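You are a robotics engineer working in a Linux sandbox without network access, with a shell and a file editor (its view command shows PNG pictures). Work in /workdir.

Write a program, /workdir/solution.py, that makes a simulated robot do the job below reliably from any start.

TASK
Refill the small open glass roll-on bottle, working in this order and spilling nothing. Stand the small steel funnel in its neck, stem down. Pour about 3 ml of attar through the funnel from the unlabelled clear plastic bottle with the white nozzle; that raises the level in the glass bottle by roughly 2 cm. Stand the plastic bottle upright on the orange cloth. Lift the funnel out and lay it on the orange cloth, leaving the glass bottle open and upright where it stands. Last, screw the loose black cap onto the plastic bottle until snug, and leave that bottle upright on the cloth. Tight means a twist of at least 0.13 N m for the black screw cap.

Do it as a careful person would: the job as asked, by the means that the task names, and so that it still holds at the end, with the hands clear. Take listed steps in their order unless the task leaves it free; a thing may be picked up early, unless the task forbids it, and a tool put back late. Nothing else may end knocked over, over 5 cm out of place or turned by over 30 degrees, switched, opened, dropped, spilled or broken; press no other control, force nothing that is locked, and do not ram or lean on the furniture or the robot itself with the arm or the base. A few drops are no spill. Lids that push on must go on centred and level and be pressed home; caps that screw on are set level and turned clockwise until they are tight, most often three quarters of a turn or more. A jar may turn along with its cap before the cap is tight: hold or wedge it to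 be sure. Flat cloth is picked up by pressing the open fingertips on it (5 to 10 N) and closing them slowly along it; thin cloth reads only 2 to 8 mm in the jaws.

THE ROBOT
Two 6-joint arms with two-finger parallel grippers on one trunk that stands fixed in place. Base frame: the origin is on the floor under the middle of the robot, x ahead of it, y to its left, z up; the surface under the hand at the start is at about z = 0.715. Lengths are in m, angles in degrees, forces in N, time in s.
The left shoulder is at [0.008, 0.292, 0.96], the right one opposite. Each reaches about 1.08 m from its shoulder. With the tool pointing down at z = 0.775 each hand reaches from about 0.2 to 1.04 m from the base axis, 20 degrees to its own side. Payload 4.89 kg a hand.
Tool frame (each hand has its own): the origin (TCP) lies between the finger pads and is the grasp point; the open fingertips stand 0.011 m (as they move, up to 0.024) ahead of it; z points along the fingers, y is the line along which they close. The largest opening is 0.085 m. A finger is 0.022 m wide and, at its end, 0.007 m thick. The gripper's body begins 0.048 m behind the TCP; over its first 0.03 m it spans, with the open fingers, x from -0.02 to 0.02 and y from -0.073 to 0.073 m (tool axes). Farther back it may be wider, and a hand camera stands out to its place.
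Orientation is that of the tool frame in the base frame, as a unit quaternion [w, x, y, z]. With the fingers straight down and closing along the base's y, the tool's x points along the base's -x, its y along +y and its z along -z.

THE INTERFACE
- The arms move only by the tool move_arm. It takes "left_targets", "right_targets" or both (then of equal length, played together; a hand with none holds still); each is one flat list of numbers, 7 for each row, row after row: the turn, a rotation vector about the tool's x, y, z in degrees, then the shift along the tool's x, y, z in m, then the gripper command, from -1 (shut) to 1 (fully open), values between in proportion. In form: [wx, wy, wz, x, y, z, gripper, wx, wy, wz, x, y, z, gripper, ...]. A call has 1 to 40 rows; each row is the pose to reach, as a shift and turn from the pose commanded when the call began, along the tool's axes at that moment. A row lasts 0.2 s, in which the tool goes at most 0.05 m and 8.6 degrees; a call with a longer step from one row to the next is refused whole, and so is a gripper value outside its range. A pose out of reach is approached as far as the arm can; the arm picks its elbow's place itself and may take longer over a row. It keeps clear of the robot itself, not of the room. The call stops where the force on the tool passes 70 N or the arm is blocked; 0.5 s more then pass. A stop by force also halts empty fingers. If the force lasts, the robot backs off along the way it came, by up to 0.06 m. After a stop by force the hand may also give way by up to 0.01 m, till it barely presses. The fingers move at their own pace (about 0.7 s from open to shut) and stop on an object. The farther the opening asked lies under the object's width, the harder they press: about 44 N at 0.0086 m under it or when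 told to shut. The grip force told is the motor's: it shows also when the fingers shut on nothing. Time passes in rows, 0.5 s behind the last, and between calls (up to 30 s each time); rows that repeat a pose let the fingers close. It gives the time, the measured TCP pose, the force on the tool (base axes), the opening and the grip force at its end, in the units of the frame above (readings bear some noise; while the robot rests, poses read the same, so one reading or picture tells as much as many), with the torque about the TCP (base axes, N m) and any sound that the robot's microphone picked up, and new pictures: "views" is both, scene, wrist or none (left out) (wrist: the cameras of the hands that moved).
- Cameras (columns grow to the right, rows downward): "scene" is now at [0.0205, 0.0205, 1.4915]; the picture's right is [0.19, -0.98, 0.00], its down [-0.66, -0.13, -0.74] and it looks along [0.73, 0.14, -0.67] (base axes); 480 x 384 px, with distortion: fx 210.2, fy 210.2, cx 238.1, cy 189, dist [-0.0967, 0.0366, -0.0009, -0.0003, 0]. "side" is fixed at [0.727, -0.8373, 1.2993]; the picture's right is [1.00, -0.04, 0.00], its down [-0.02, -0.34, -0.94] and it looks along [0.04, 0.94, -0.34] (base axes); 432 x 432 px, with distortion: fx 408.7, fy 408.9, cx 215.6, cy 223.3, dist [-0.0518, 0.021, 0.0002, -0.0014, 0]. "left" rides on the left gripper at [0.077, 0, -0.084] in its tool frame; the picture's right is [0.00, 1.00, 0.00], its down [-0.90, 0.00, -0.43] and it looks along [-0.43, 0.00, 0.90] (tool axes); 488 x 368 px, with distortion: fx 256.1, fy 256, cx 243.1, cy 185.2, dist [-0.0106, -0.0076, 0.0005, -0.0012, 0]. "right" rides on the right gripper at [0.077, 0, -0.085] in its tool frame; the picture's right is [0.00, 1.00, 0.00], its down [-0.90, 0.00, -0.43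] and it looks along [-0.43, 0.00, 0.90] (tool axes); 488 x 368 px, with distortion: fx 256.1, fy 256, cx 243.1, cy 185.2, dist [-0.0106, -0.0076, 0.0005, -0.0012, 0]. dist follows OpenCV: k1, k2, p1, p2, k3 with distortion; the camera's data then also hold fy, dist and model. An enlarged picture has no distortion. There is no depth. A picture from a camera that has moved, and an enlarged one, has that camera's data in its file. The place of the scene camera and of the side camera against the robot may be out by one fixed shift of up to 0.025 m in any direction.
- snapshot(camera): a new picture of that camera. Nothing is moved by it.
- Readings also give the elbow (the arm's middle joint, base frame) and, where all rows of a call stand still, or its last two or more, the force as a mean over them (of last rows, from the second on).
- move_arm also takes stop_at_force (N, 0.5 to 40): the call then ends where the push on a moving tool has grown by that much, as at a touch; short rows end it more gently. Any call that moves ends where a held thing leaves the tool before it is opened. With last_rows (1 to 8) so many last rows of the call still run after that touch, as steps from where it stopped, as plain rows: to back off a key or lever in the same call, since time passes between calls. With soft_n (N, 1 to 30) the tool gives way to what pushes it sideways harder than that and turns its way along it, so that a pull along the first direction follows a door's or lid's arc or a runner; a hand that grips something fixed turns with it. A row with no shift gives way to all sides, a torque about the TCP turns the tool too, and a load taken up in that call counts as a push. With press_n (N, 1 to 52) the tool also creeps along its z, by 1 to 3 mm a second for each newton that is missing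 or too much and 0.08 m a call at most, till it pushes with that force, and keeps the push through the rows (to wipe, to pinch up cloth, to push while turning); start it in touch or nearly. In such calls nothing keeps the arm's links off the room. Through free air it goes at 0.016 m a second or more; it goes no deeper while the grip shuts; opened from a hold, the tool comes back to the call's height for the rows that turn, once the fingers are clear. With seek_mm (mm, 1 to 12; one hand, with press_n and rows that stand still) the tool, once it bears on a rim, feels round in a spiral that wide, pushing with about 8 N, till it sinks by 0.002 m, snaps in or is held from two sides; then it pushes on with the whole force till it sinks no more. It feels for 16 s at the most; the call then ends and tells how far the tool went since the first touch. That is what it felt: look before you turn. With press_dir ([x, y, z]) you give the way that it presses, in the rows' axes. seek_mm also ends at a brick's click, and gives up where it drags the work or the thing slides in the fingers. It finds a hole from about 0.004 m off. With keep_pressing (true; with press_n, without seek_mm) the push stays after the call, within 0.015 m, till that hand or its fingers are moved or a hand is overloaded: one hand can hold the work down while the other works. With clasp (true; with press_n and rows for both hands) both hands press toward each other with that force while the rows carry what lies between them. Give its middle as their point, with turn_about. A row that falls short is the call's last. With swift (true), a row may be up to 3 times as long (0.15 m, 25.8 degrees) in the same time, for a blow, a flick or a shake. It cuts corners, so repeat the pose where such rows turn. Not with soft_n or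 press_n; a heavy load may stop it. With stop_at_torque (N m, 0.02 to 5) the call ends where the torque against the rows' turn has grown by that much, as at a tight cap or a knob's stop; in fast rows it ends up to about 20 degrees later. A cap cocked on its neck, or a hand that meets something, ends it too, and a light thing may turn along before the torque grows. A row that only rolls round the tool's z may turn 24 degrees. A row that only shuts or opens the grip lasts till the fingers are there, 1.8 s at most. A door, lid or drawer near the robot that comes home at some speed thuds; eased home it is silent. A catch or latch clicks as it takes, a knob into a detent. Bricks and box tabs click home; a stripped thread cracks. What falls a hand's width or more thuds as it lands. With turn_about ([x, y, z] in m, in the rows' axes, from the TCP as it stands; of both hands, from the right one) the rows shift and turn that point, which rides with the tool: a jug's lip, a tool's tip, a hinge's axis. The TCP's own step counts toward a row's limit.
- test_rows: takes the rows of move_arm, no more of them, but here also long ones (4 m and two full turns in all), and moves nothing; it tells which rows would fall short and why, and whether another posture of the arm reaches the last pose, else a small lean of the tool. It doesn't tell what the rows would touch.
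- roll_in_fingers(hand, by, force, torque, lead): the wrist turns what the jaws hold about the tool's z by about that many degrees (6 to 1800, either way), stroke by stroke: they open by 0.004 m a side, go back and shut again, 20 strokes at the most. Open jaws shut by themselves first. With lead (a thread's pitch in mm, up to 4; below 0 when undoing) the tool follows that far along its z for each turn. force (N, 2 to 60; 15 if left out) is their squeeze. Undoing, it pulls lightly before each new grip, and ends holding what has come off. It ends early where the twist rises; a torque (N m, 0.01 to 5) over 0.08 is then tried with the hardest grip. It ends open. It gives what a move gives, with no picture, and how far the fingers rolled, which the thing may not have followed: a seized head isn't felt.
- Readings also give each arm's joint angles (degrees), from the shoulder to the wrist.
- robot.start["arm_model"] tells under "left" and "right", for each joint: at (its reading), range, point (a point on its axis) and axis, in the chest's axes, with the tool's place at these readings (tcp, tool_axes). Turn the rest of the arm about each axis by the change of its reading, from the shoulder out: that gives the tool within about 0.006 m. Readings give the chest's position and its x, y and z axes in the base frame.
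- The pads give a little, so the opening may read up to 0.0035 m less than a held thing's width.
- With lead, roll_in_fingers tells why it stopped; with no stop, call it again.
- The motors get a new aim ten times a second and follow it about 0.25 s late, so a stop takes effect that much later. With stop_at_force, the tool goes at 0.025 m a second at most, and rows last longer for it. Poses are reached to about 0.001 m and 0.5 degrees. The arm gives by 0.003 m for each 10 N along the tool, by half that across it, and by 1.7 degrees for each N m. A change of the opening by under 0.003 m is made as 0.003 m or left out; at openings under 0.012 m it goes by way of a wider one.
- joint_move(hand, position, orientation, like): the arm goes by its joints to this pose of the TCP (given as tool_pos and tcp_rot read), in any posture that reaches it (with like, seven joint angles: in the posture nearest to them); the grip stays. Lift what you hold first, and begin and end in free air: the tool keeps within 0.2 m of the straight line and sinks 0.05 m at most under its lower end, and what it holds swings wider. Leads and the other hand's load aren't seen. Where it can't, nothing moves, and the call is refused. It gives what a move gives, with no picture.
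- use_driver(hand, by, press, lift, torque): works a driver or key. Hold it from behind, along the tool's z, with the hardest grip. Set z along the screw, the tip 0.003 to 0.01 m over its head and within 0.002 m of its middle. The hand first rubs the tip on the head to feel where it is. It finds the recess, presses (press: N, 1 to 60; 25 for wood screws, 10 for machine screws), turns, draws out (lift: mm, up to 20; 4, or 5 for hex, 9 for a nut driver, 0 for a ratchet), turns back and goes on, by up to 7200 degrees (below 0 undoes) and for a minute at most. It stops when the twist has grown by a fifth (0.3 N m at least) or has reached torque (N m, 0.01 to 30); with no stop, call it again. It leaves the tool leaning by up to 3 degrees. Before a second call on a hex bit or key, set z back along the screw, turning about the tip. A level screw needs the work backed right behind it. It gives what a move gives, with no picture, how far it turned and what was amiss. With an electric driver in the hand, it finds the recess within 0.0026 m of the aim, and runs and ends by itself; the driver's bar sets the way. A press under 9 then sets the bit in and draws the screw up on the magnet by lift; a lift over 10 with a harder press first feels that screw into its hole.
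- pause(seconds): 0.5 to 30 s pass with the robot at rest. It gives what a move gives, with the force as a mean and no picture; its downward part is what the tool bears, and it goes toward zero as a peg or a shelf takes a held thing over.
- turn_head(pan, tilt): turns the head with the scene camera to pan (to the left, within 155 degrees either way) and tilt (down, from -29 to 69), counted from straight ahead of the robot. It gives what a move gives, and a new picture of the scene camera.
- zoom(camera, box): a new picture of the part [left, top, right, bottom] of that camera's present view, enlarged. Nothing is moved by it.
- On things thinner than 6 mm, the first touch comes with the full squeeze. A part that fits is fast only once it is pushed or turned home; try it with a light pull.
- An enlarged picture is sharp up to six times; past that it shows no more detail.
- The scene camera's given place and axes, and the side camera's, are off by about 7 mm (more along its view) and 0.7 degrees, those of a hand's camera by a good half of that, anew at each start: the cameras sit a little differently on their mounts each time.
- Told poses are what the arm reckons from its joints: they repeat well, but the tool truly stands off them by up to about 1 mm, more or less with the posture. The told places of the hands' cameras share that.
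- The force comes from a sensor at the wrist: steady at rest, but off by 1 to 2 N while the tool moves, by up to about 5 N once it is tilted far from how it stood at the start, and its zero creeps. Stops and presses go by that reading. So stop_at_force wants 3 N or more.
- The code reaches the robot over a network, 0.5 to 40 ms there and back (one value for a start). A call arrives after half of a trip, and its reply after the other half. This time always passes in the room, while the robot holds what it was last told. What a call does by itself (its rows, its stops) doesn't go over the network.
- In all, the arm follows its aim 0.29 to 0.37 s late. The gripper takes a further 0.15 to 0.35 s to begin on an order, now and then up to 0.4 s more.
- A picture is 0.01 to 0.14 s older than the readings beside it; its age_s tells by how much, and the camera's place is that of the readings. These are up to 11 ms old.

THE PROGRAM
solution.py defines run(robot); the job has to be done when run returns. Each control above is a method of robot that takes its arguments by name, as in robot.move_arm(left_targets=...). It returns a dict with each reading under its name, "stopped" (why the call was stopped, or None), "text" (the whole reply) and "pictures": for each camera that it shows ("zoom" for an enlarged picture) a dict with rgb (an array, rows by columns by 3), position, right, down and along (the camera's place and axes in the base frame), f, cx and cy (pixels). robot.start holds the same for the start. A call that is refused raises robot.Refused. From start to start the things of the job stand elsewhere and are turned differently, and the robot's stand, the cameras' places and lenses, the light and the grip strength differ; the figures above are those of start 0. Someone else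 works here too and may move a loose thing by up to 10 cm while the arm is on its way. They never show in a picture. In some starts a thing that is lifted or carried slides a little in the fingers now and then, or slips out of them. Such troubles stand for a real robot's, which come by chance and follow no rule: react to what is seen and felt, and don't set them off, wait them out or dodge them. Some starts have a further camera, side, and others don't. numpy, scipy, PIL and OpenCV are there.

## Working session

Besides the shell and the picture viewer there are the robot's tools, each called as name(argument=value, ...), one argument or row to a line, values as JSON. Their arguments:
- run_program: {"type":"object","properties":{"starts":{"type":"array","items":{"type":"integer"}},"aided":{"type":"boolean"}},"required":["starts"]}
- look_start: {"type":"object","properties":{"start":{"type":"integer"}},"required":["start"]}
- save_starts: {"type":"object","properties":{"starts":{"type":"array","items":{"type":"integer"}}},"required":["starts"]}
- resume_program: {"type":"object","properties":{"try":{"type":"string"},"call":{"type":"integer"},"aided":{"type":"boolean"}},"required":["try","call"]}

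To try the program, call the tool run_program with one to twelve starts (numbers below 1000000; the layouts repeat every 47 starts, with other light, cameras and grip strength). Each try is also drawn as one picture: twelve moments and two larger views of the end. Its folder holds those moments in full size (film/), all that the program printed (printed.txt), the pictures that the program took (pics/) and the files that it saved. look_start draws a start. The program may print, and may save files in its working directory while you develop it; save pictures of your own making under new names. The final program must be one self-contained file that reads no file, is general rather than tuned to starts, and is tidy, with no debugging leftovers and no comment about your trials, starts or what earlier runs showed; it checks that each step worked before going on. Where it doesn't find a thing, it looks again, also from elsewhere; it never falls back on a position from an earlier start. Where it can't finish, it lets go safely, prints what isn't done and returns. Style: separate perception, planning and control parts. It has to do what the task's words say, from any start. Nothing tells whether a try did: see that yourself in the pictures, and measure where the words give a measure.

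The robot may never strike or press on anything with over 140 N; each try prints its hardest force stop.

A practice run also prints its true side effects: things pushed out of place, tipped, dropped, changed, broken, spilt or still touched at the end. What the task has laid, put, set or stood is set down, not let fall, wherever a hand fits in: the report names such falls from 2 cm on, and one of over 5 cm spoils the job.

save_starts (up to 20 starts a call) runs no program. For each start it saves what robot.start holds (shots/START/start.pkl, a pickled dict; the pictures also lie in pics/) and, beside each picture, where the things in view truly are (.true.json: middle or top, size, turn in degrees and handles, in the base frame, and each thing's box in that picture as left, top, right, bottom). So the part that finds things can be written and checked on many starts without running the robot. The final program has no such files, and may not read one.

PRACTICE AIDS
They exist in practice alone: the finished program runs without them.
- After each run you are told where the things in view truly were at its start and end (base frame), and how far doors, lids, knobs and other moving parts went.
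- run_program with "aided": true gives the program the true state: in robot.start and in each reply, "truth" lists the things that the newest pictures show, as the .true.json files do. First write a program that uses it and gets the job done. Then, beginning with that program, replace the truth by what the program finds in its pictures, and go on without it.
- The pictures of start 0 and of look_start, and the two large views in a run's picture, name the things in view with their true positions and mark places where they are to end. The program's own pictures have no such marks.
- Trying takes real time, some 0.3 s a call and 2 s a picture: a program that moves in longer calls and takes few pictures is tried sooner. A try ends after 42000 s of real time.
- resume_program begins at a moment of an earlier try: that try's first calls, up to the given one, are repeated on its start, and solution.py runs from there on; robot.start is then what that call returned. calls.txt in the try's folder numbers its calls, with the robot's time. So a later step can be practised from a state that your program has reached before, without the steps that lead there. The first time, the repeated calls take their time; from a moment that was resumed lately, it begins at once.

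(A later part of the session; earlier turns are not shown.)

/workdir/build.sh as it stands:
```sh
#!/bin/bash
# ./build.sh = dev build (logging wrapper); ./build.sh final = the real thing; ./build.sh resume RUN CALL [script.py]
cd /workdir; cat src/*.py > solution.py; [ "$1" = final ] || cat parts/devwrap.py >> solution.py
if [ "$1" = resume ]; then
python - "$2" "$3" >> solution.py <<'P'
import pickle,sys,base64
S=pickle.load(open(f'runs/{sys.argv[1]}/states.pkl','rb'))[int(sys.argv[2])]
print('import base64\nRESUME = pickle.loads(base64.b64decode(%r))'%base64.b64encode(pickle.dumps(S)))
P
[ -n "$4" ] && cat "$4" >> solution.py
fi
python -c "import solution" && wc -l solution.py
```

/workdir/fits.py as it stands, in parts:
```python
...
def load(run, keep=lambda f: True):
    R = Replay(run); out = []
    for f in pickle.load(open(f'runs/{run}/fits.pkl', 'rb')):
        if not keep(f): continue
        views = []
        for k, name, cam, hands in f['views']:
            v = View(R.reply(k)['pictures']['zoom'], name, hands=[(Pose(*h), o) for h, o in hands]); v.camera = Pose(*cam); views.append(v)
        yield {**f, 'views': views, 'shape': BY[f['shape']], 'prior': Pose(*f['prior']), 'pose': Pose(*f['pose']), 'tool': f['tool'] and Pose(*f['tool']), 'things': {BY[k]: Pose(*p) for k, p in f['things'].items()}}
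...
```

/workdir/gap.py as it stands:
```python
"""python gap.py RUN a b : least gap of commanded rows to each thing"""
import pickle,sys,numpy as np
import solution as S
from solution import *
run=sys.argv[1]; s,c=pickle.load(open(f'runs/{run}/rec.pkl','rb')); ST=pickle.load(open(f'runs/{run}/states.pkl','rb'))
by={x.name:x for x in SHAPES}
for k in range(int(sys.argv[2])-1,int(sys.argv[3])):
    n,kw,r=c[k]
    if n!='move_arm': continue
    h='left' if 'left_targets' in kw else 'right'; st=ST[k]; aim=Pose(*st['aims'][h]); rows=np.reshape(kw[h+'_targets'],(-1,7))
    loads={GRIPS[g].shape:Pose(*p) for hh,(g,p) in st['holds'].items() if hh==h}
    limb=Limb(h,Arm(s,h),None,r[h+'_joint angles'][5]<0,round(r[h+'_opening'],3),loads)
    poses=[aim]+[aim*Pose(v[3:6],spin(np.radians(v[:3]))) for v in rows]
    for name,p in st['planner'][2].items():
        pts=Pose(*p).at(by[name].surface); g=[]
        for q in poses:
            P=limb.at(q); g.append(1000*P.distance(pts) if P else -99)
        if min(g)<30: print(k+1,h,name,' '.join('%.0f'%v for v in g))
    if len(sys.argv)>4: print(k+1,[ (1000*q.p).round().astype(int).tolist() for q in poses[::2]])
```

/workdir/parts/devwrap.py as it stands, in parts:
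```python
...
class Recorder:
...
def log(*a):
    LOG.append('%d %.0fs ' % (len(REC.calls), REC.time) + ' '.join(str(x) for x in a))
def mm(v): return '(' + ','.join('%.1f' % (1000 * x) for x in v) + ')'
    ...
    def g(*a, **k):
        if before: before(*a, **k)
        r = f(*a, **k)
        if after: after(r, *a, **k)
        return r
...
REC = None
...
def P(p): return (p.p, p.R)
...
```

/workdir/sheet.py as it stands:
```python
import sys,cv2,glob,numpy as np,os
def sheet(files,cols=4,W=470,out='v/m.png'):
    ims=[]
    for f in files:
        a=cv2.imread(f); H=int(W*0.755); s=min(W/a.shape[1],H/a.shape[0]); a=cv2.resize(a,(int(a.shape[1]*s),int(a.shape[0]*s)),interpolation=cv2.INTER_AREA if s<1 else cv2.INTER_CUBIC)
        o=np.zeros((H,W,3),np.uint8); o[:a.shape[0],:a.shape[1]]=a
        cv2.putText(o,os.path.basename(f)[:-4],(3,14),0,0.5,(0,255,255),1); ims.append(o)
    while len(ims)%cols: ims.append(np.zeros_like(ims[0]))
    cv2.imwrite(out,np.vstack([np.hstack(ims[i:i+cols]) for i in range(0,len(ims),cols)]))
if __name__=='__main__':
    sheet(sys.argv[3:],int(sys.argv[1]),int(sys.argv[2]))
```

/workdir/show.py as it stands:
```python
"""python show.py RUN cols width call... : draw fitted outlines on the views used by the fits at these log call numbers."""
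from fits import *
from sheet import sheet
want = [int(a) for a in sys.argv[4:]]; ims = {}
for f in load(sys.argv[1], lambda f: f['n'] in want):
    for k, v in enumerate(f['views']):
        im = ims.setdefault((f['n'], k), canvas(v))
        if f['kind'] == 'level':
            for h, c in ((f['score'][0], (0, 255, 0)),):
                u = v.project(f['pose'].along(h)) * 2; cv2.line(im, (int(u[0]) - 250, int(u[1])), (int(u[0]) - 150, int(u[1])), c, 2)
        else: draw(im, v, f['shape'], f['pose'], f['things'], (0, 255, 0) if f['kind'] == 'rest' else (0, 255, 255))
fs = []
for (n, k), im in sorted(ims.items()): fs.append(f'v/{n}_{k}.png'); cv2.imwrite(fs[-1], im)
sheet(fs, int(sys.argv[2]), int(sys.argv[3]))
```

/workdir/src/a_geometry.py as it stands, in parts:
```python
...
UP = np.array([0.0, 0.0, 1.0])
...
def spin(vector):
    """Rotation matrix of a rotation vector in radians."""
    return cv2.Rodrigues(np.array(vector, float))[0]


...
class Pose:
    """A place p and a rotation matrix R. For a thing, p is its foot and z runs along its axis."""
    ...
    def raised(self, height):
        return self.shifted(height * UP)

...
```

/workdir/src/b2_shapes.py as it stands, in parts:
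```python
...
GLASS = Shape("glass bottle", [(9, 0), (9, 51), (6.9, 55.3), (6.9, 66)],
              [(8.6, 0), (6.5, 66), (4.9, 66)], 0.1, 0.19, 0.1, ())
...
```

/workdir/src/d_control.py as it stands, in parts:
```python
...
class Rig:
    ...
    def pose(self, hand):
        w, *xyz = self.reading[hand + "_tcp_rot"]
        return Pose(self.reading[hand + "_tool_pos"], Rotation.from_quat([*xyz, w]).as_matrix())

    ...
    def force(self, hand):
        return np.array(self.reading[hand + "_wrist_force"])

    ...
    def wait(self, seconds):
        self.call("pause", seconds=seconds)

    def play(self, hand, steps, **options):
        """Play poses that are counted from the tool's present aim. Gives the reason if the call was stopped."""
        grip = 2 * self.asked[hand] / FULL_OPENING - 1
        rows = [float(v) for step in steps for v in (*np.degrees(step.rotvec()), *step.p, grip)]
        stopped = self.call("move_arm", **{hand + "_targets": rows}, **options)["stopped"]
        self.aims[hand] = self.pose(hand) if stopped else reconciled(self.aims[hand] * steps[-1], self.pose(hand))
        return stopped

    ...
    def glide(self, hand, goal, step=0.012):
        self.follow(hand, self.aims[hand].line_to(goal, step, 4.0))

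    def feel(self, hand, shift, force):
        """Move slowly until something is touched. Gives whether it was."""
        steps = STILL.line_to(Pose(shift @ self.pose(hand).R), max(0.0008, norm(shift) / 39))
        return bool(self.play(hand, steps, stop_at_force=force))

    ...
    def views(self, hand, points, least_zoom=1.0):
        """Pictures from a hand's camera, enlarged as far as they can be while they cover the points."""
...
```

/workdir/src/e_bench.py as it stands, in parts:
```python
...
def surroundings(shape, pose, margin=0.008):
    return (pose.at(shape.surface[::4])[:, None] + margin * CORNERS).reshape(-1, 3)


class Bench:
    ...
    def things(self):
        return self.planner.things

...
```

View /workdir/v/m.png

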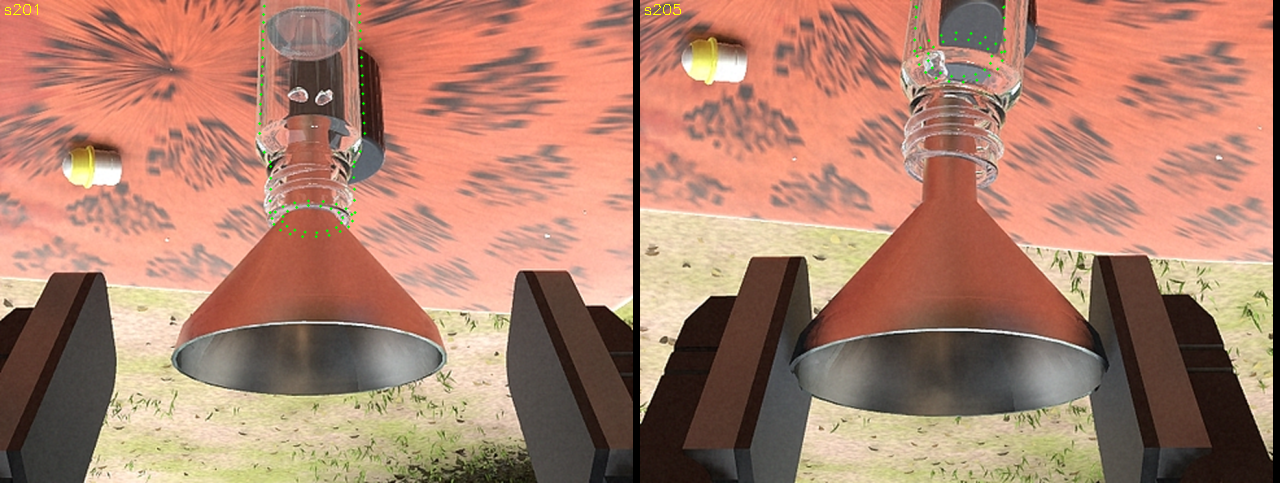

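```bash
cd /workdir
cat > x2.py <<'E'
def tr(j, tag):
    v = j.rig.views('right', surroundings(GLASS, j.things[GLASS], 0.02))
    T = REC.truth; g, f = T['roll-on bottle'][1], T['small steel funnel'][1]
    log(tag, 'tool', mm(j.rig.pose('right').p), 'glass', g['centre'], g['tilt'], 'funnel', f['centre'], f['tilt'], j.rig.force('right'))
def experiment(j):
    h = 'right'; P0 = j.rig.pose(h); tr(j, 'closed')
    for dz in (3, 6, 9, 12):
        j.rig.glide(h, P0.raised(dz / 1000), 0.005); tr(j, 'up %d' % dz)
    j.rig.wait(3); tr(j, 'waited')
    j.rig.glide(h, P0, 0.003); tr(j, 'down')
    j.rig.glide(h, P0.raised(0.012), 0.005); tr(j, 'up again')
    j.rig.glide(h, P0.raised(0.025), 0.005); tr(j, 'up 25')
E
./build.sh resume 030_start2200 203 x2.py
```

```text
2012 solution.py
```

resume_program(
  try="030_start2200",
  call=203,
  aided=true,
)

```text
start 2200: the program ran to its end; ended at 387 s after 17 calls; force stops 0; side effects: funnel is still touched; picture: runs/031_start2200/film.png
truly, at the start (base frame, m): small steel funnel middle [1.01, -0.101, 0.865], turned -95.0 degrees; roll-on bottle middle [0.846, -0.011, 0.878], turned 157.0 degrees; cloth-covered stand middle [0.921, -0.037, 0.78], turned -90.0 degrees; plain plastic bottle middle [0.954, 0.124, 0.89], turned -69.0 degrees; orange cloth top [0.925, -0.045, 0.845], turned -90.0 degrees; tester card middle [0.62, -0.19, 0.715], turned -86.0 degrees; tester card middle [0.63, -0.29, 0.715], turned -95.0 degrees; small glass beaker middle [0.64, -0.43, 0.744], turned -90.0 degrees
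truly, at the end (base frame, m): small steel funnel middle [0.845, -0.012, 0.938], turned -92.0 degrees; roll-on bottle middle [0.843, -0.009, 0.878], turned -160.0 degrees; cloth-covered stand middle [0.921, -0.037, 0.78], turned -90.0 degrees; plain plastic bottle middle [0.855, -0.146, 0.891], turned -84.0 degrees; orange cloth top [0.925, -0.045, 0.845], turned -90.0 degrees; black screw cap middle [0.893, 0.006, 0.858], turned -90.0 degrees; white nozzle middle [0.855, -0.146, 0.937], turned -84.0 degrees; roller plug middle [0.945, -0.051, 0.851], turned 136.0 degrees; syringe plunger middle [0.684, 0.103, 0.724], slid to -0.0 (shut 0.0, open 0.058); syringe middle [0.686, 0.122, 0.724], turned -96.0 degrees; black screw cap middle [0.82, 0.33, 0.808], turned -87.0 degrees; felt pen middle [0.614, 0.111, 0.719], turned 8.0 degrees; black screw cap middle [0.85, 0.42, 0.808], turned -88.0 degrees; tester card middle [0.62, -0.19, 0.715], turned -86.0 degrees; black screw cap middle [0.82, 0.51, 0.808], turned -90.0 degrees; attar stock bottle middle [0.82, 0.33, 0.761], turned -87.0 degrees
truly, parts that move: syringe plunger slides from 0 (shut) to 58 (open) mm: -0 at the start, -0 to -0 on the way, -0 at the end; atomiser button slides from 0 (shut) to 6 (open) mm: -0 at the start, -0 to -0 on the way, -0 at the end; oil pump slides from 0 (shut) to 13 (open) mm: -0 at the start, -0 to -0 on the way, -0 at the end
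17 | calls | 9 | pics | 386s | cpu 1
```

```bash
cd /workdir; cut -c1-170 runs/031_start2200/log.txt
```

```text
1 374s closed tool (841.2,-13.3,941.3) glass [0.846, -0.012, 0.878] 1 funnel [0.846, -0.012, 0.914] 1 [-0.6  0.2  0.2]
3 375s up 3 tool (841.3,-13.3,944.3) glass [0.844, -0.009, 0.879] 7 funnel [0.846, -0.012, 0.917] 1 [-0.4  0.  -0.2]
5 376s up 6 tool (841.2,-13.3,947.3) glass [0.844, -0.009, 0.879] 7 funnel [0.846, -0.012, 0.92] 1 [-0.7  0.  -0.2]
7 377s up 9 tool (841.1,-13.1,950.4) glass [0.844, -0.009, 0.879] 6 funnel [0.846, -0.012, 0.923] 1 [-0.7  0.  -0.7]
9 378s up 12 tool (841.3,-13.3,953.4) glass [0.844, -0.009, 0.879] 6 funnel [0.846, -0.012, 0.926] 1 [-0.6  0.1 -0.2]
11 382s waited tool (841.3,-13.3,953.4) glass [0.844, -0.009, 0.879] 6 funnel [0.846, -0.012, 0.926] 1 [-0.7  0.1 -0.6]
13 384s down tool (841.6,-13.4,946.6) glass [0.844, -0.009, 0.879] 7 funnel [0.846, -0.012, 0.919] 1 [-0.9 -0.6  8.5]
15 385s up again tool (841.1,-13.7,948.5) glass [0.844, -0.01, 0.879] 4 funnel [0.846, -0.013, 0.921] 1 [-0.9  0.4 -0.3]
17 386s up 25 tool (841.0,-12.9,965.9) glass [0.843, -0.009, 0.878] 0 funnel [0.845, -0.012, 0.938] 1 [-0.4 -0.1 -0.1]
```

```bash
cd /workdir; cat > x2.py <<'E'
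def tr(j, tag):
    v = j.rig.views('right', np.vstack([surroundings(GLASS, j.things[GLASS], 0.01), surroundings(GLASS, j.things[GLASS].raised(0.02), 0.01)]))
    T = REC.truth; g, f = T['roll-on bottle'][1], T['small steel funnel'][1]
    log(tag, 'z%.1f' % (1000 * j.rig.pose('right').p[2]), 'glass', g['centre'], g['tilt'], g.get('turn', ''), j.rig.force('right'))
def experiment(j):
    h = 'right'; P0 = j.rig.pose(h)
    for dz in (1, 2, 3, 5, 8, 11, 14, 16, 18, 21, 25):
        j.rig.glide(h, P0.raised(dz / 1000), 0.001); tr(j, 'up %d' % dz)
E
./build.sh resume 030_start2200 203 x2.py
```

```text
2008 solution.py
```

resume_program(
  try="030_start2200",
  call=203,
  aided=true,
)

```text
start 2200: the program ran to its end; ended at 390 s after 22 calls; force stops 0; side effects: vial was pushed out of place; funnel is still touched; picture: runs/032_start2200/film.png
truly, at the start (base frame, m): small steel funnel middle [1.01, -0.101, 0.865], turned -95.0 degrees; roll-on bottle middle [0.846, -0.011, 0.878], turned 157.0 degrees; cloth-covered stand middle [0.921, -0.037, 0.78], turned -90.0 degrees; plain plastic bottle middle [0.954, 0.124, 0.89], turned -69.0 degrees; orange cloth top [0.925, -0.045, 0.845], turned -90.0 degrees; tester card middle [0.62, -0.19, 0.715], turned -86.0 degrees; tester card middle [0.63, -0.29, 0.715], turned -95.0 degrees; small glass beaker middle [0.64, -0.43, 0.744], turned -90.0 degrees
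truly, at the end (base frame, m): small steel funnel middle [0.846, -0.012, 0.939], turned -92.0 degrees; roll-on bottle middle [0.844, -0.011, 0.901], turned 170.0 degrees; cloth-covered stand middle [0.921, -0.037, 0.78], turned -90.0 degrees; plain plastic bottle middle [0.855, -0.146, 0.891], turned -84.0 degrees; orange cloth top [0.925, -0.045, 0.845], turned -90.0 degrees; black screw cap middle [0.893, 0.006, 0.858], turned -90.0 degrees; white nozzle middle [0.855, -0.146, 0.937], turned -84.0 degrees; roller plug middle [0.945, -0.051, 0.851], turned 136.0 degrees; syringe plunger middle [0.684, 0.103, 0.724], slid to -0.0 (shut 0.0, open 0.058); syringe middle [0.686, 0.122, 0.724], turned -96.0 degrees; black screw cap middle [0.82, 0.33, 0.808], turned -87.0 degrees; felt pen middle [0.614, 0.111, 0.719], turned 8.0 degrees; black screw cap middle [0.85, 0.42, 0.808], turned -88.0 degrees; tester card middle [0.62, -0.19, 0.715], turned -86.0 degrees; black screw cap middle [0.82, 0.51, 0.808], turned -90.0 degrees; attar stock bottle middle [0.82, 0.33, 0.761], turned -87.0 degrees
truly, parts that move: syringe plunger slides from 0 (shut) to 58 (open) mm: -0 at the start, -0 to -0 on the way, -0 at the end
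22 | calls | 11 | pics | 390s | cpu 1
```

```bash
cd /workdir; cut -c1-170 runs/032_start2200/log.txt; cat > x2.py <<'E'
def tr(j, tag):
    v = j.rig.views('right', np.vstack([surroundings(GLASS, j.things[GLASS], 0.01), surroundings(GLASS, j.things[GLASS].raised(0.02), 0.01)]))
    T = REC.truth; g, f = T['roll-on bottle'][1], T['small steel funnel'][1]
    log(tag, 'z%.1f' % (1000 * j.rig.pose('right').p[2]), 'glass', g['centre'], g['tilt'], g.get('turn', ''), j.rig.force('right'))
def experiment(j):
    h = 'right'; P0 = j.rig.pose(h)
    j.rig.play(h, [Pose(v[3:6], spin(np.radians(v[:3]))) for v in np.reshape(ROWS, (-1, 7))]); tr(j, 'fast')
    j.rig.wait(3); tr(j, 'waited')
    j.rig.feel(h, -0.024 * UP, 3.0); tr(j, 'felt'); P1 = j.rig.pose(h)
    for dz in (4, 8, 12, 16, 20):
        j.rig.glide(h, P1.raised(dz / 1000), 0.001); tr(j, 'up %d' % dz)
E
python - >> x2.py <<'E'
import pickle
print('ROWS =',pickle.load(open('runs/030_start2200/rec.pkl','rb'))[1][203][1]['right_targets'])
E
./build.sh resume 030_start2200 203 x2.py
```

```text
2 375s up 1 z942.9 glass [0.843, -0.01, 0.879] 6  [-0.8  0.5  1. ]
4 376s up 2 z942.9 glass [0.843, -0.01, 0.879] 6  [-1.2 -0.1  0.1]
6 377s up 3 z944.2 glass [0.843, -0.01, 0.879] 6  [-0.6  0.2 -0.2]
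8 379s up 5 z946.0 glass [0.843, -0.01, 0.881] 5  [-1.1  0.1 -0.3]
10 380s up 8 z949.1 glass [0.843, -0.01, 0.884] 5  [-0.4  0.  -0.9]
12 382s up 11 z951.9 glass [0.843, -0.01, 0.887] 4  [-0.6 -0.2 -0.5]
14 384s up 14 z955.3 glass [0.843, -0.011, 0.89] 4  [-0.7 -0.2 -0.7]
16 385s up 16 z957.2 glass [0.844, -0.011, 0.892] 3  [-1.1  0.5 -0.5]
18 387s up 18 z959.4 glass [0.844, -0.011, 0.894] 3  [-0.7  0.3 -0.8]
20 388s up 21 z962.3 glass [0.844, -0.011, 0.897] 3  [-0.4  0.1 -0.8]
21 390s TRUTH roll-on bottle [0.844, -0.011, 0.897] -> [0.844, -0.011, 0.901] 2
22 390s up 25 z966.2 glass [0.844, -0.011, 0.901] 2  [-0.4 -0.1 -0.9]
2012 solution.py
```

resume_program(
  try="030_start2200",
  call=203,
  aided=true,
)

```text
start 2200: the program ran to its end; ended at 392 s after 16 calls; force stops 0; side effects: funnel is still touched; picture: runs/033_start2200/film.png
truly, at the start (base frame, m): small steel funnel middle [1.01, -0.101, 0.865], turned -95.0 degrees; roll-on bottle middle [0.846, -0.011, 0.878], turned 157.0 degrees; cloth-covered stand middle [0.921, -0.037, 0.78], turned -90.0 degrees; plain plastic bottle middle [0.954, 0.124, 0.89], turned -69.0 degrees; orange cloth top [0.925, -0.045, 0.845], turned -90.0 degrees; tester card middle [0.62, -0.19, 0.715], turned -86.0 degrees; tester card middle [0.63, -0.29, 0.715], turned -95.0 degrees; small glass beaker middle [0.64, -0.43, 0.744], turned -90.0 degrees
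truly, at the end (base frame, m): small steel funnel middle [0.846, -0.012, 0.951], turned -92.0 degrees; roll-on bottle middle [0.843, -0.009, 0.878], turned 144.0 degrees; cloth-covered stand middle [0.921, -0.037, 0.78], turned -90.0 degrees; plain plastic bottle middle [0.855, -0.146, 0.891], turned -84.0 degrees; orange cloth top [0.925, -0.045, 0.845], turned -90.0 degrees; black screw cap middle [0.893, 0.006, 0.858], turned -90.0 degrees; white nozzle middle [0.855, -0.146, 0.937], turned -84.0 degrees; roller plug middle [0.945, -0.051, 0.851], turned 136.0 degrees; syringe plunger middle [0.684, 0.103, 0.724], slid to -0.0 (shut 0.0, open 0.058); syringe middle [0.686, 0.122, 0.724], turned -96.0 degrees; black screw cap middle [0.82, 0.33, 0.808], turned -87.0 degrees; felt pen middle [0.614, 0.111, 0.719], turned 8.0 degrees; black screw cap middle [0.85, 0.42, 0.808], turned -88.0 degrees; black screw cap middle [0.82, 0.51, 0.808], turned -90.0 degrees; tester card middle [0.62, -0.19, 0.715], turned -86.0 degrees; attar stock bottle middle [0.82, 0.33, 0.761], turned -87.0 degrees
truly, parts that move: syringe plunger slides from 0 (shut) to 58 (open) mm: -0 at the start, -0 to -0 on the way, -0 at the end
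16 | calls | 8 | pics | 392s | cpu 1
```

```bash
cd /workdir; cut -c1-170 runs/033_start2200/log.txt
```

```text
2 376s fast z967.0 glass [0.843, -0.009, 0.878] 0  [-0.4  0.1 -0.5]
4 379s waited z966.9 glass [0.843, -0.009, 0.878] 0  [-0.7  0.2 -0.4]
5 383s stopped stopped in row 14 (right hand): the force on the tool changed by as mu
5 383s  feel True (841.9,-12.9,958.6) [-0.9  0.3  0.5]
6 383s felt z958.6 glass [0.843, -0.009, 0.878] 0  [-0.9  0.3  0.5]
8 385s up 4 z962.4 glass [0.843, -0.009, 0.878] 0  [-0.5  0.3 -0.8]
10 386s up 8 z966.6 glass [0.843, -0.009, 0.878] 0  [-0.2  0.4 -0.4]
12 388s up 12 z970.3 glass [0.843, -0.009, 0.878] 0  [-0.9 -0.1 -0.6]
14 390s up 16 z974.3 glass [0.843, -0.009, 0.878] 0  [-0.5  0.3 -0.6]
16 392s up 20 z978.3 glass [0.843, -0.009, 0.878] 0  [-0.6 -0.1 -0.7]
```

```bash
cd /workdir; grep -n "level\|tip\|lookout\|TROUBLE" runs/030_start2348/log.txt | cut -d: -f2 | awk '{printf "%s:%s %s %s%s%s; ", $1,$3,$4,$5,($3=="lookout"?$6:""),($3=="lookout"?$7:"")}' | cut -c1-1500; python show.py 030_start2348 4 330 $(grep " level" runs/030_start2348/log.txt | awk '{print $1}' | sed -n '1p;7p;8p;9p;12p;17p;22p;27p')
```

```text
45:lookout l az-60p64r0; 76:lookout r az59p57r0; 81:level 21.8 0.252; 83:level 21.8 0.252; 83:tip 60 ; 86:tip 78 ; 91:level 33.8 0.099; 93:level 33.8 0.101; 95:level 34.0 0.092; 97:level 33.8 0.090; 99:level 34.0 0.086; 99:TROUBLE the level; 116:lookout r az74p64r0; 120:level 27.6 0.063; 122:level 27.6 0.073; 124:level 27.4 0.057; 126:level 27.6 0.059; 128:level 27.6 0.058; 128:TROUBLE the level; 144:lookout r az89p49r0; 148:level 39.6 0.002; 150:level 39.8 0.001; 152:level 39.6 0.000; 154:level 35.2 0.003; 156:level 35.0 -0.004; 156:TROUBLE the level; 172:lookout r az74p57r0; 176:level 37.6 0.065; 178:level 37.6 0.050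; 180:level 37.6 0.038; 182:level 37.6 0.042; 184:level 37.6 0.043; 184:TROUBLE the level; 200:lookout r az74p64r0; 204:level 27.8 0.046; 206:level 27.8 0.047; 208:level 27.0 0.038; 210:level 27.0 0.048; 212:level 27.0 0.050; 212:TROUBLE the level; 228:lookout r az89p49r0; 232:level 35.2 -0.013; 234:level 39.4 -0.007; 236:level 35.4 -0.006; 238:level 35.0 -0.010; 240:level 35.0 -0.007; 240:TROUBLE the level; 256:lookout r az74p57r0; 260:level 37.8 0.041; 262:level 37.8 0.034; 264:level 37.8 0.036; 266:level 37.8 0.055; 268:level 37.8 0.059; 268:TROUBLE the level; 284:lookout r az74p64r0; 288:level 28.0 0.045; 290:level 27.8 0.082; 292:level 28.0 0.064; 294:level 27.8 0.052; 296:level 28.0 0.057; 296:TROUBLE the level; 
```

View /workdir/v/m.png

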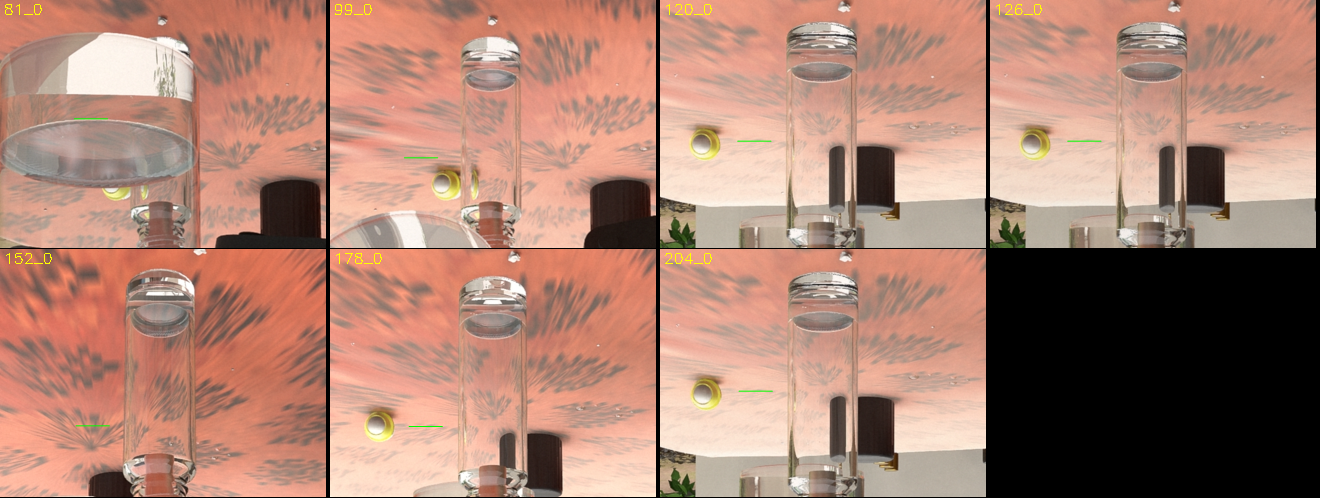

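```bash
cd /workdir; python - <<'E'
import glob,numpy as np
first=[];allr=[]
for f in sorted(glob.glob('runs/02[5-8]_*/log.txt')+glob.glob('runs/030_*/log.txt')):
    L=[l.split() for l in open(f)]; r=[(float(w[3]),float(w[4])) for w in L if len(w)>4 and w[2]=='level']
    if r and '2348' not in f: first.append(r[0][1]); allr+=r
print(np.sort(first).round(2)); a=np.array(allr)
for lo in range(7,33,2):
    m=a[(a[:,0]>=lo)&(a[:,0]<lo+2),1]; print(lo,len(m),np.quantile(m,[0,.1,.5]).round(2) if len(m) else '')
E
python show.py 028_start5150 4 330 $(grep " level" runs/028_start5150/log.txt | awk '{print $1}' | sed -n '6p;7p;9p;11p')
```

```text
[0.41 0.43 0.44 0.46 0.46 0.47 0.47 0.47 0.47 0.47 0.48 0.48 0.48 0.48
 0.49 0.49 0.49 0.49 0.5  0.5  0.51 0.51 0.52 0.53 0.53 0.53 0.54 0.54
 0.54 0.54 0.55 0.56 0.57 0.57 0.57 0.58 0.6  0.62 0.62 0.64 0.64 0.65
 0.65 0.68 0.71]
7 36 [0.33 0.39 0.44]
9 300 [0.37 0.43 0.51]
11 43 [0.25 0.29 0.36]
13 31 [0.25 0.34 0.39]
15 26 [0.33 0.38 0.51]
17 25 [0.42 0.43 0.56]
19 25 [0.55 0.56 0.61]
21 21 [0.47 0.53 0.6 ]
23 25 [0.51 0.54 0.61]
25 32 [0.46 0.53 0.61]
27 46 [0.42 0.53 0.6 ]
29 20 [0.51 0.52 0.61]
31 0 
```

View /workdir/v/m.png

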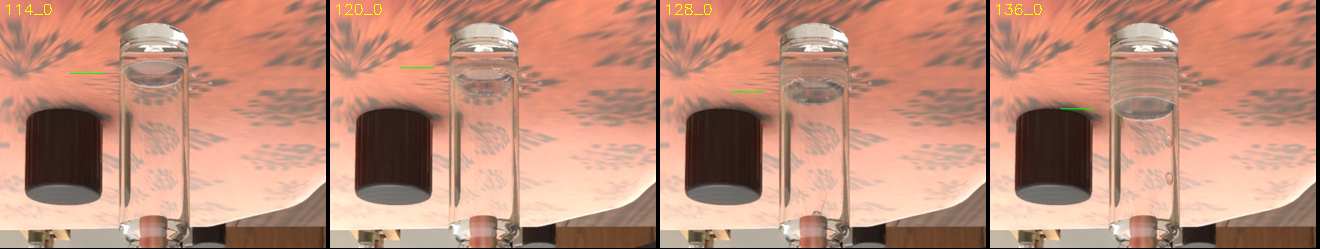

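```bash
cd /workdir; python - <<'E'
import pickle,glob
for run in ('030_start2056','030_start1958'):
    s,c=pickle.load(open(f'runs/{run}/rec.pkl','rb')); J={}
    for k,(n,kw,r) in enumerate(c):
        if n=='joint_move': print(run,k+1,kw['hand'],J[kw['hand']],[round(v) for v in kw['like']],r if isinstance(r,str) else 'ok %.0fs'%(r['time']-t),'| other',P['left' if kw['hand']=='right' else 'right'])
        if not isinstance(r,str) and 'left_joint angles' in r: J={h:[round(v) for v in r[h+'_joint angles']] for h in('left','right')}; P={h:r[h+'_tool_pos'] for h in J}; t=r['time']
E
cat t6.py | cut -c1-200
```

```text
030_start2056 64 left [-9, -7, 0, 94, 98, 88, -9] [-19, 4, 0, 101, 3, -56, -7] ok 4s | other [0.5604, -0.3603, 1.1796]
030_start2056 194 left [-19, 4, 0, 101, 3, -57, -7] [-9, -6, 0, 94, 97, 88, -9] ok 4s | other [0.5601, -0.3594, 1.1804]
030_start2056 213 right [-9, -7, 0, 94, 97, 88, -9] [-19, 4, 0, 101, 3, -56, -7] it found no way there; nothing moved | other [0.8626, 0.1754, 0.9942]
030_start2056 232 right [-9, -6, 0, 94, 97, 88, -9] [-19, 4, 0, 101, 3, -56, -7] ok 4s | other [0.8631, 0.1772, 0.9948]
030_start1958 62 left [-10, -7, 0, 94, 97, 88, -10] [-19, 4, 0, 101, 3, -56, -7] ok 4s | other [0.5603, -0.3598, 1.1792]
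030_start1958 187 left [-20, 4, 0, 101, 3, -56, -7] [-9, -6, 0, 94, 97, 88, -9] ok 4s | other [0.5604, -0.3593, 1.1806]
030_start1958 204 right [-9, -6, 0, 94, 97, 88, -10] [-19, 4, 0, 101, 3, -56, -7] ok 4s | other [0.8117, 0.0216, 0.9922]
"""Offline: run the job's planning chain on true layouts with a fake robot (no pictures)."""
import json, glob, pickle, time, sys
exec(''.join(open(f).read() for f in sorted(glob.glob('/workdir/src/*.py'))))
NAMES = {GLASS: 'roll-on bottle', FUNNEL: 'small steel funnel', PLASTIC: 'plain plastic bottle', CAP: 'black screw cap'}
def d(m):
    z=m.pose.z; return '%s%s%d/%d%s m%.0f'%(m.limb.hand[0],'F' if m.limb.flipped else '',azimuth_of(z),angle_between(z,-UP),'^'*int(m.pose.R[2,0]>0),m.merit)
class FakeRig(Rig):
    def __init__(self, start):
        self.reading=dict(start); self.arms={h:Arm(start,h) for h in HANDS}; self.lenses=start['pictures']
        self.seats={h:Rig.pose(self,h).inv()*told_camera(self.lenses[h]) for h in HANDS}; self.fixes={h:Pose(np.zeros(3)) for h in HANDS}
        self.aims={h:Rig.pose(self,h) for h in HANDS}; self.asked={h:.085 for h in HANDS}; self.fl={h:False for h in HANDS}; self.rows=0
    def pose(self,h): return self.aims[h]
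    def joints(self,h):
        q=self.arms[h].solve(self.aims[h],self.fl[h])
        if q is None: raise Trouble('FAKE: unreachable')
        return q
    def opening(self,h): return {.034:.04,.038:.044,.037:.044,.017:.026}.get(self.asked[h],self.asked[h])
    def play(self,h,steps,**k):
        a=self.aims[h]; last=Pose(np.zeros(3))
        for s in steps:
            assert norm(s.p-last.p)<.05 and s.angle_to(last)<8.6,('step',norm(s.p-last.p),s.angle_to(last)); last=s
            x=a*s; self.aims[h]=Pose(x.p,spin(x.rotvec())); self.joints(h); self.rows+=1
        assert len(steps)<=40
    def flip(self,h,pose,f): self.aims[h]=pose; self.fl[h]=f
    def wait(self,s): pass
    def views(self,*a): return []
    def twist(self,h,a): self.tw=getattr(self,'tw',0)+.0004; return self.tw**2*1e3*(h==self.caphand)
    def feel(self,h,shift,f):
        L=norm(shift); shift=shift*({.017:.006,.028:.0235}.get(round(L,3),L)/L); self.aims[h]=self.aims[h].shifted(shift); self.caphand=h; return True
class Fake(Job):
    def __init__(self,s,jit=None):
        th={}
        for f in glob.glob(f'shots/{s}/pics/*.true.json'):
            for t in json.load(open(f))['things']: th.setdefault(t['name'],t)
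        C=np.array(th['orange cloth']['top']); things={sh:Pose([*th[NAMES[sh]]['centre'][:2],0.845]) for sh in (GLASS,FUNNEL,PLASTIC)}
        if s==18: things[FUNNEL]=FUNNEL.rested(leaning(-95,68),things[FUNNEL].p)
        things[CAP]=Pose(C+[-0.032,0.051,0])
        if jit: jit(things,C)
        self.rig=FakeRig(pickle.load(open(f'shots/{s}/start.pkl','rb'))); self.holds={}; self.attempt=0; self.surveyed=True; self.first_level=self.level=None; self.poured=self.tight=False; self.o=[]
        self.planner=Planner(C+[-0.004,0.008,0],(0.125,0.195),things,C+np.array([[0.02+x,-0.006+y,z] for x in(-.006,.006) for y in (-.006,.006) for z in (.006,.014)]))
    def sighted(self,s,v): return self.things[s]
    def sight_held(self,*a): pass
    def line_up(self,h,base,height,t): self.rig.glide(h,self.aligned(h,self.things[base]*Pose(height*UP)))
    def sight_pair(self,*a): pass
    def take_stock(self,v): return []
    def read_level(self,h): self.first_level=.01; self.level=(self.level or .01)+.004*(self.held(other(h)).tilt>100)
    def grasp(self,g,m): self.o.append(g.shape.name[0].upper()+' '+d(m)); super().grasp(g,m)
    def put(self,h,m): self.o.append('put%.0f'%m.merit); super().put(h,m)
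    def restand(self,g,p=()): self.o.append('RESTAND'); return super().restand(g,p)
    def tighten(self,h,f,span): self.o.append('span%d'%span); self.tight=True
def go(s,jit=None):
    t=time.time(); j=Fake(s,jit)
    try: j.work()
    except Trouble as e: j.o.append('TROUBLE '+str(e))
    except Exception as e:
        import traceback; j.o.append('CRASH '+traceback.format_exc()[-600:])
    print(s,'|'.join(j.o),'rows',j.rig.rows,'%.0fs'%(time.time()-t),flush=True)
if __name__=='__main__':
    for s in eval(sys.argv[1]): go(s)
```

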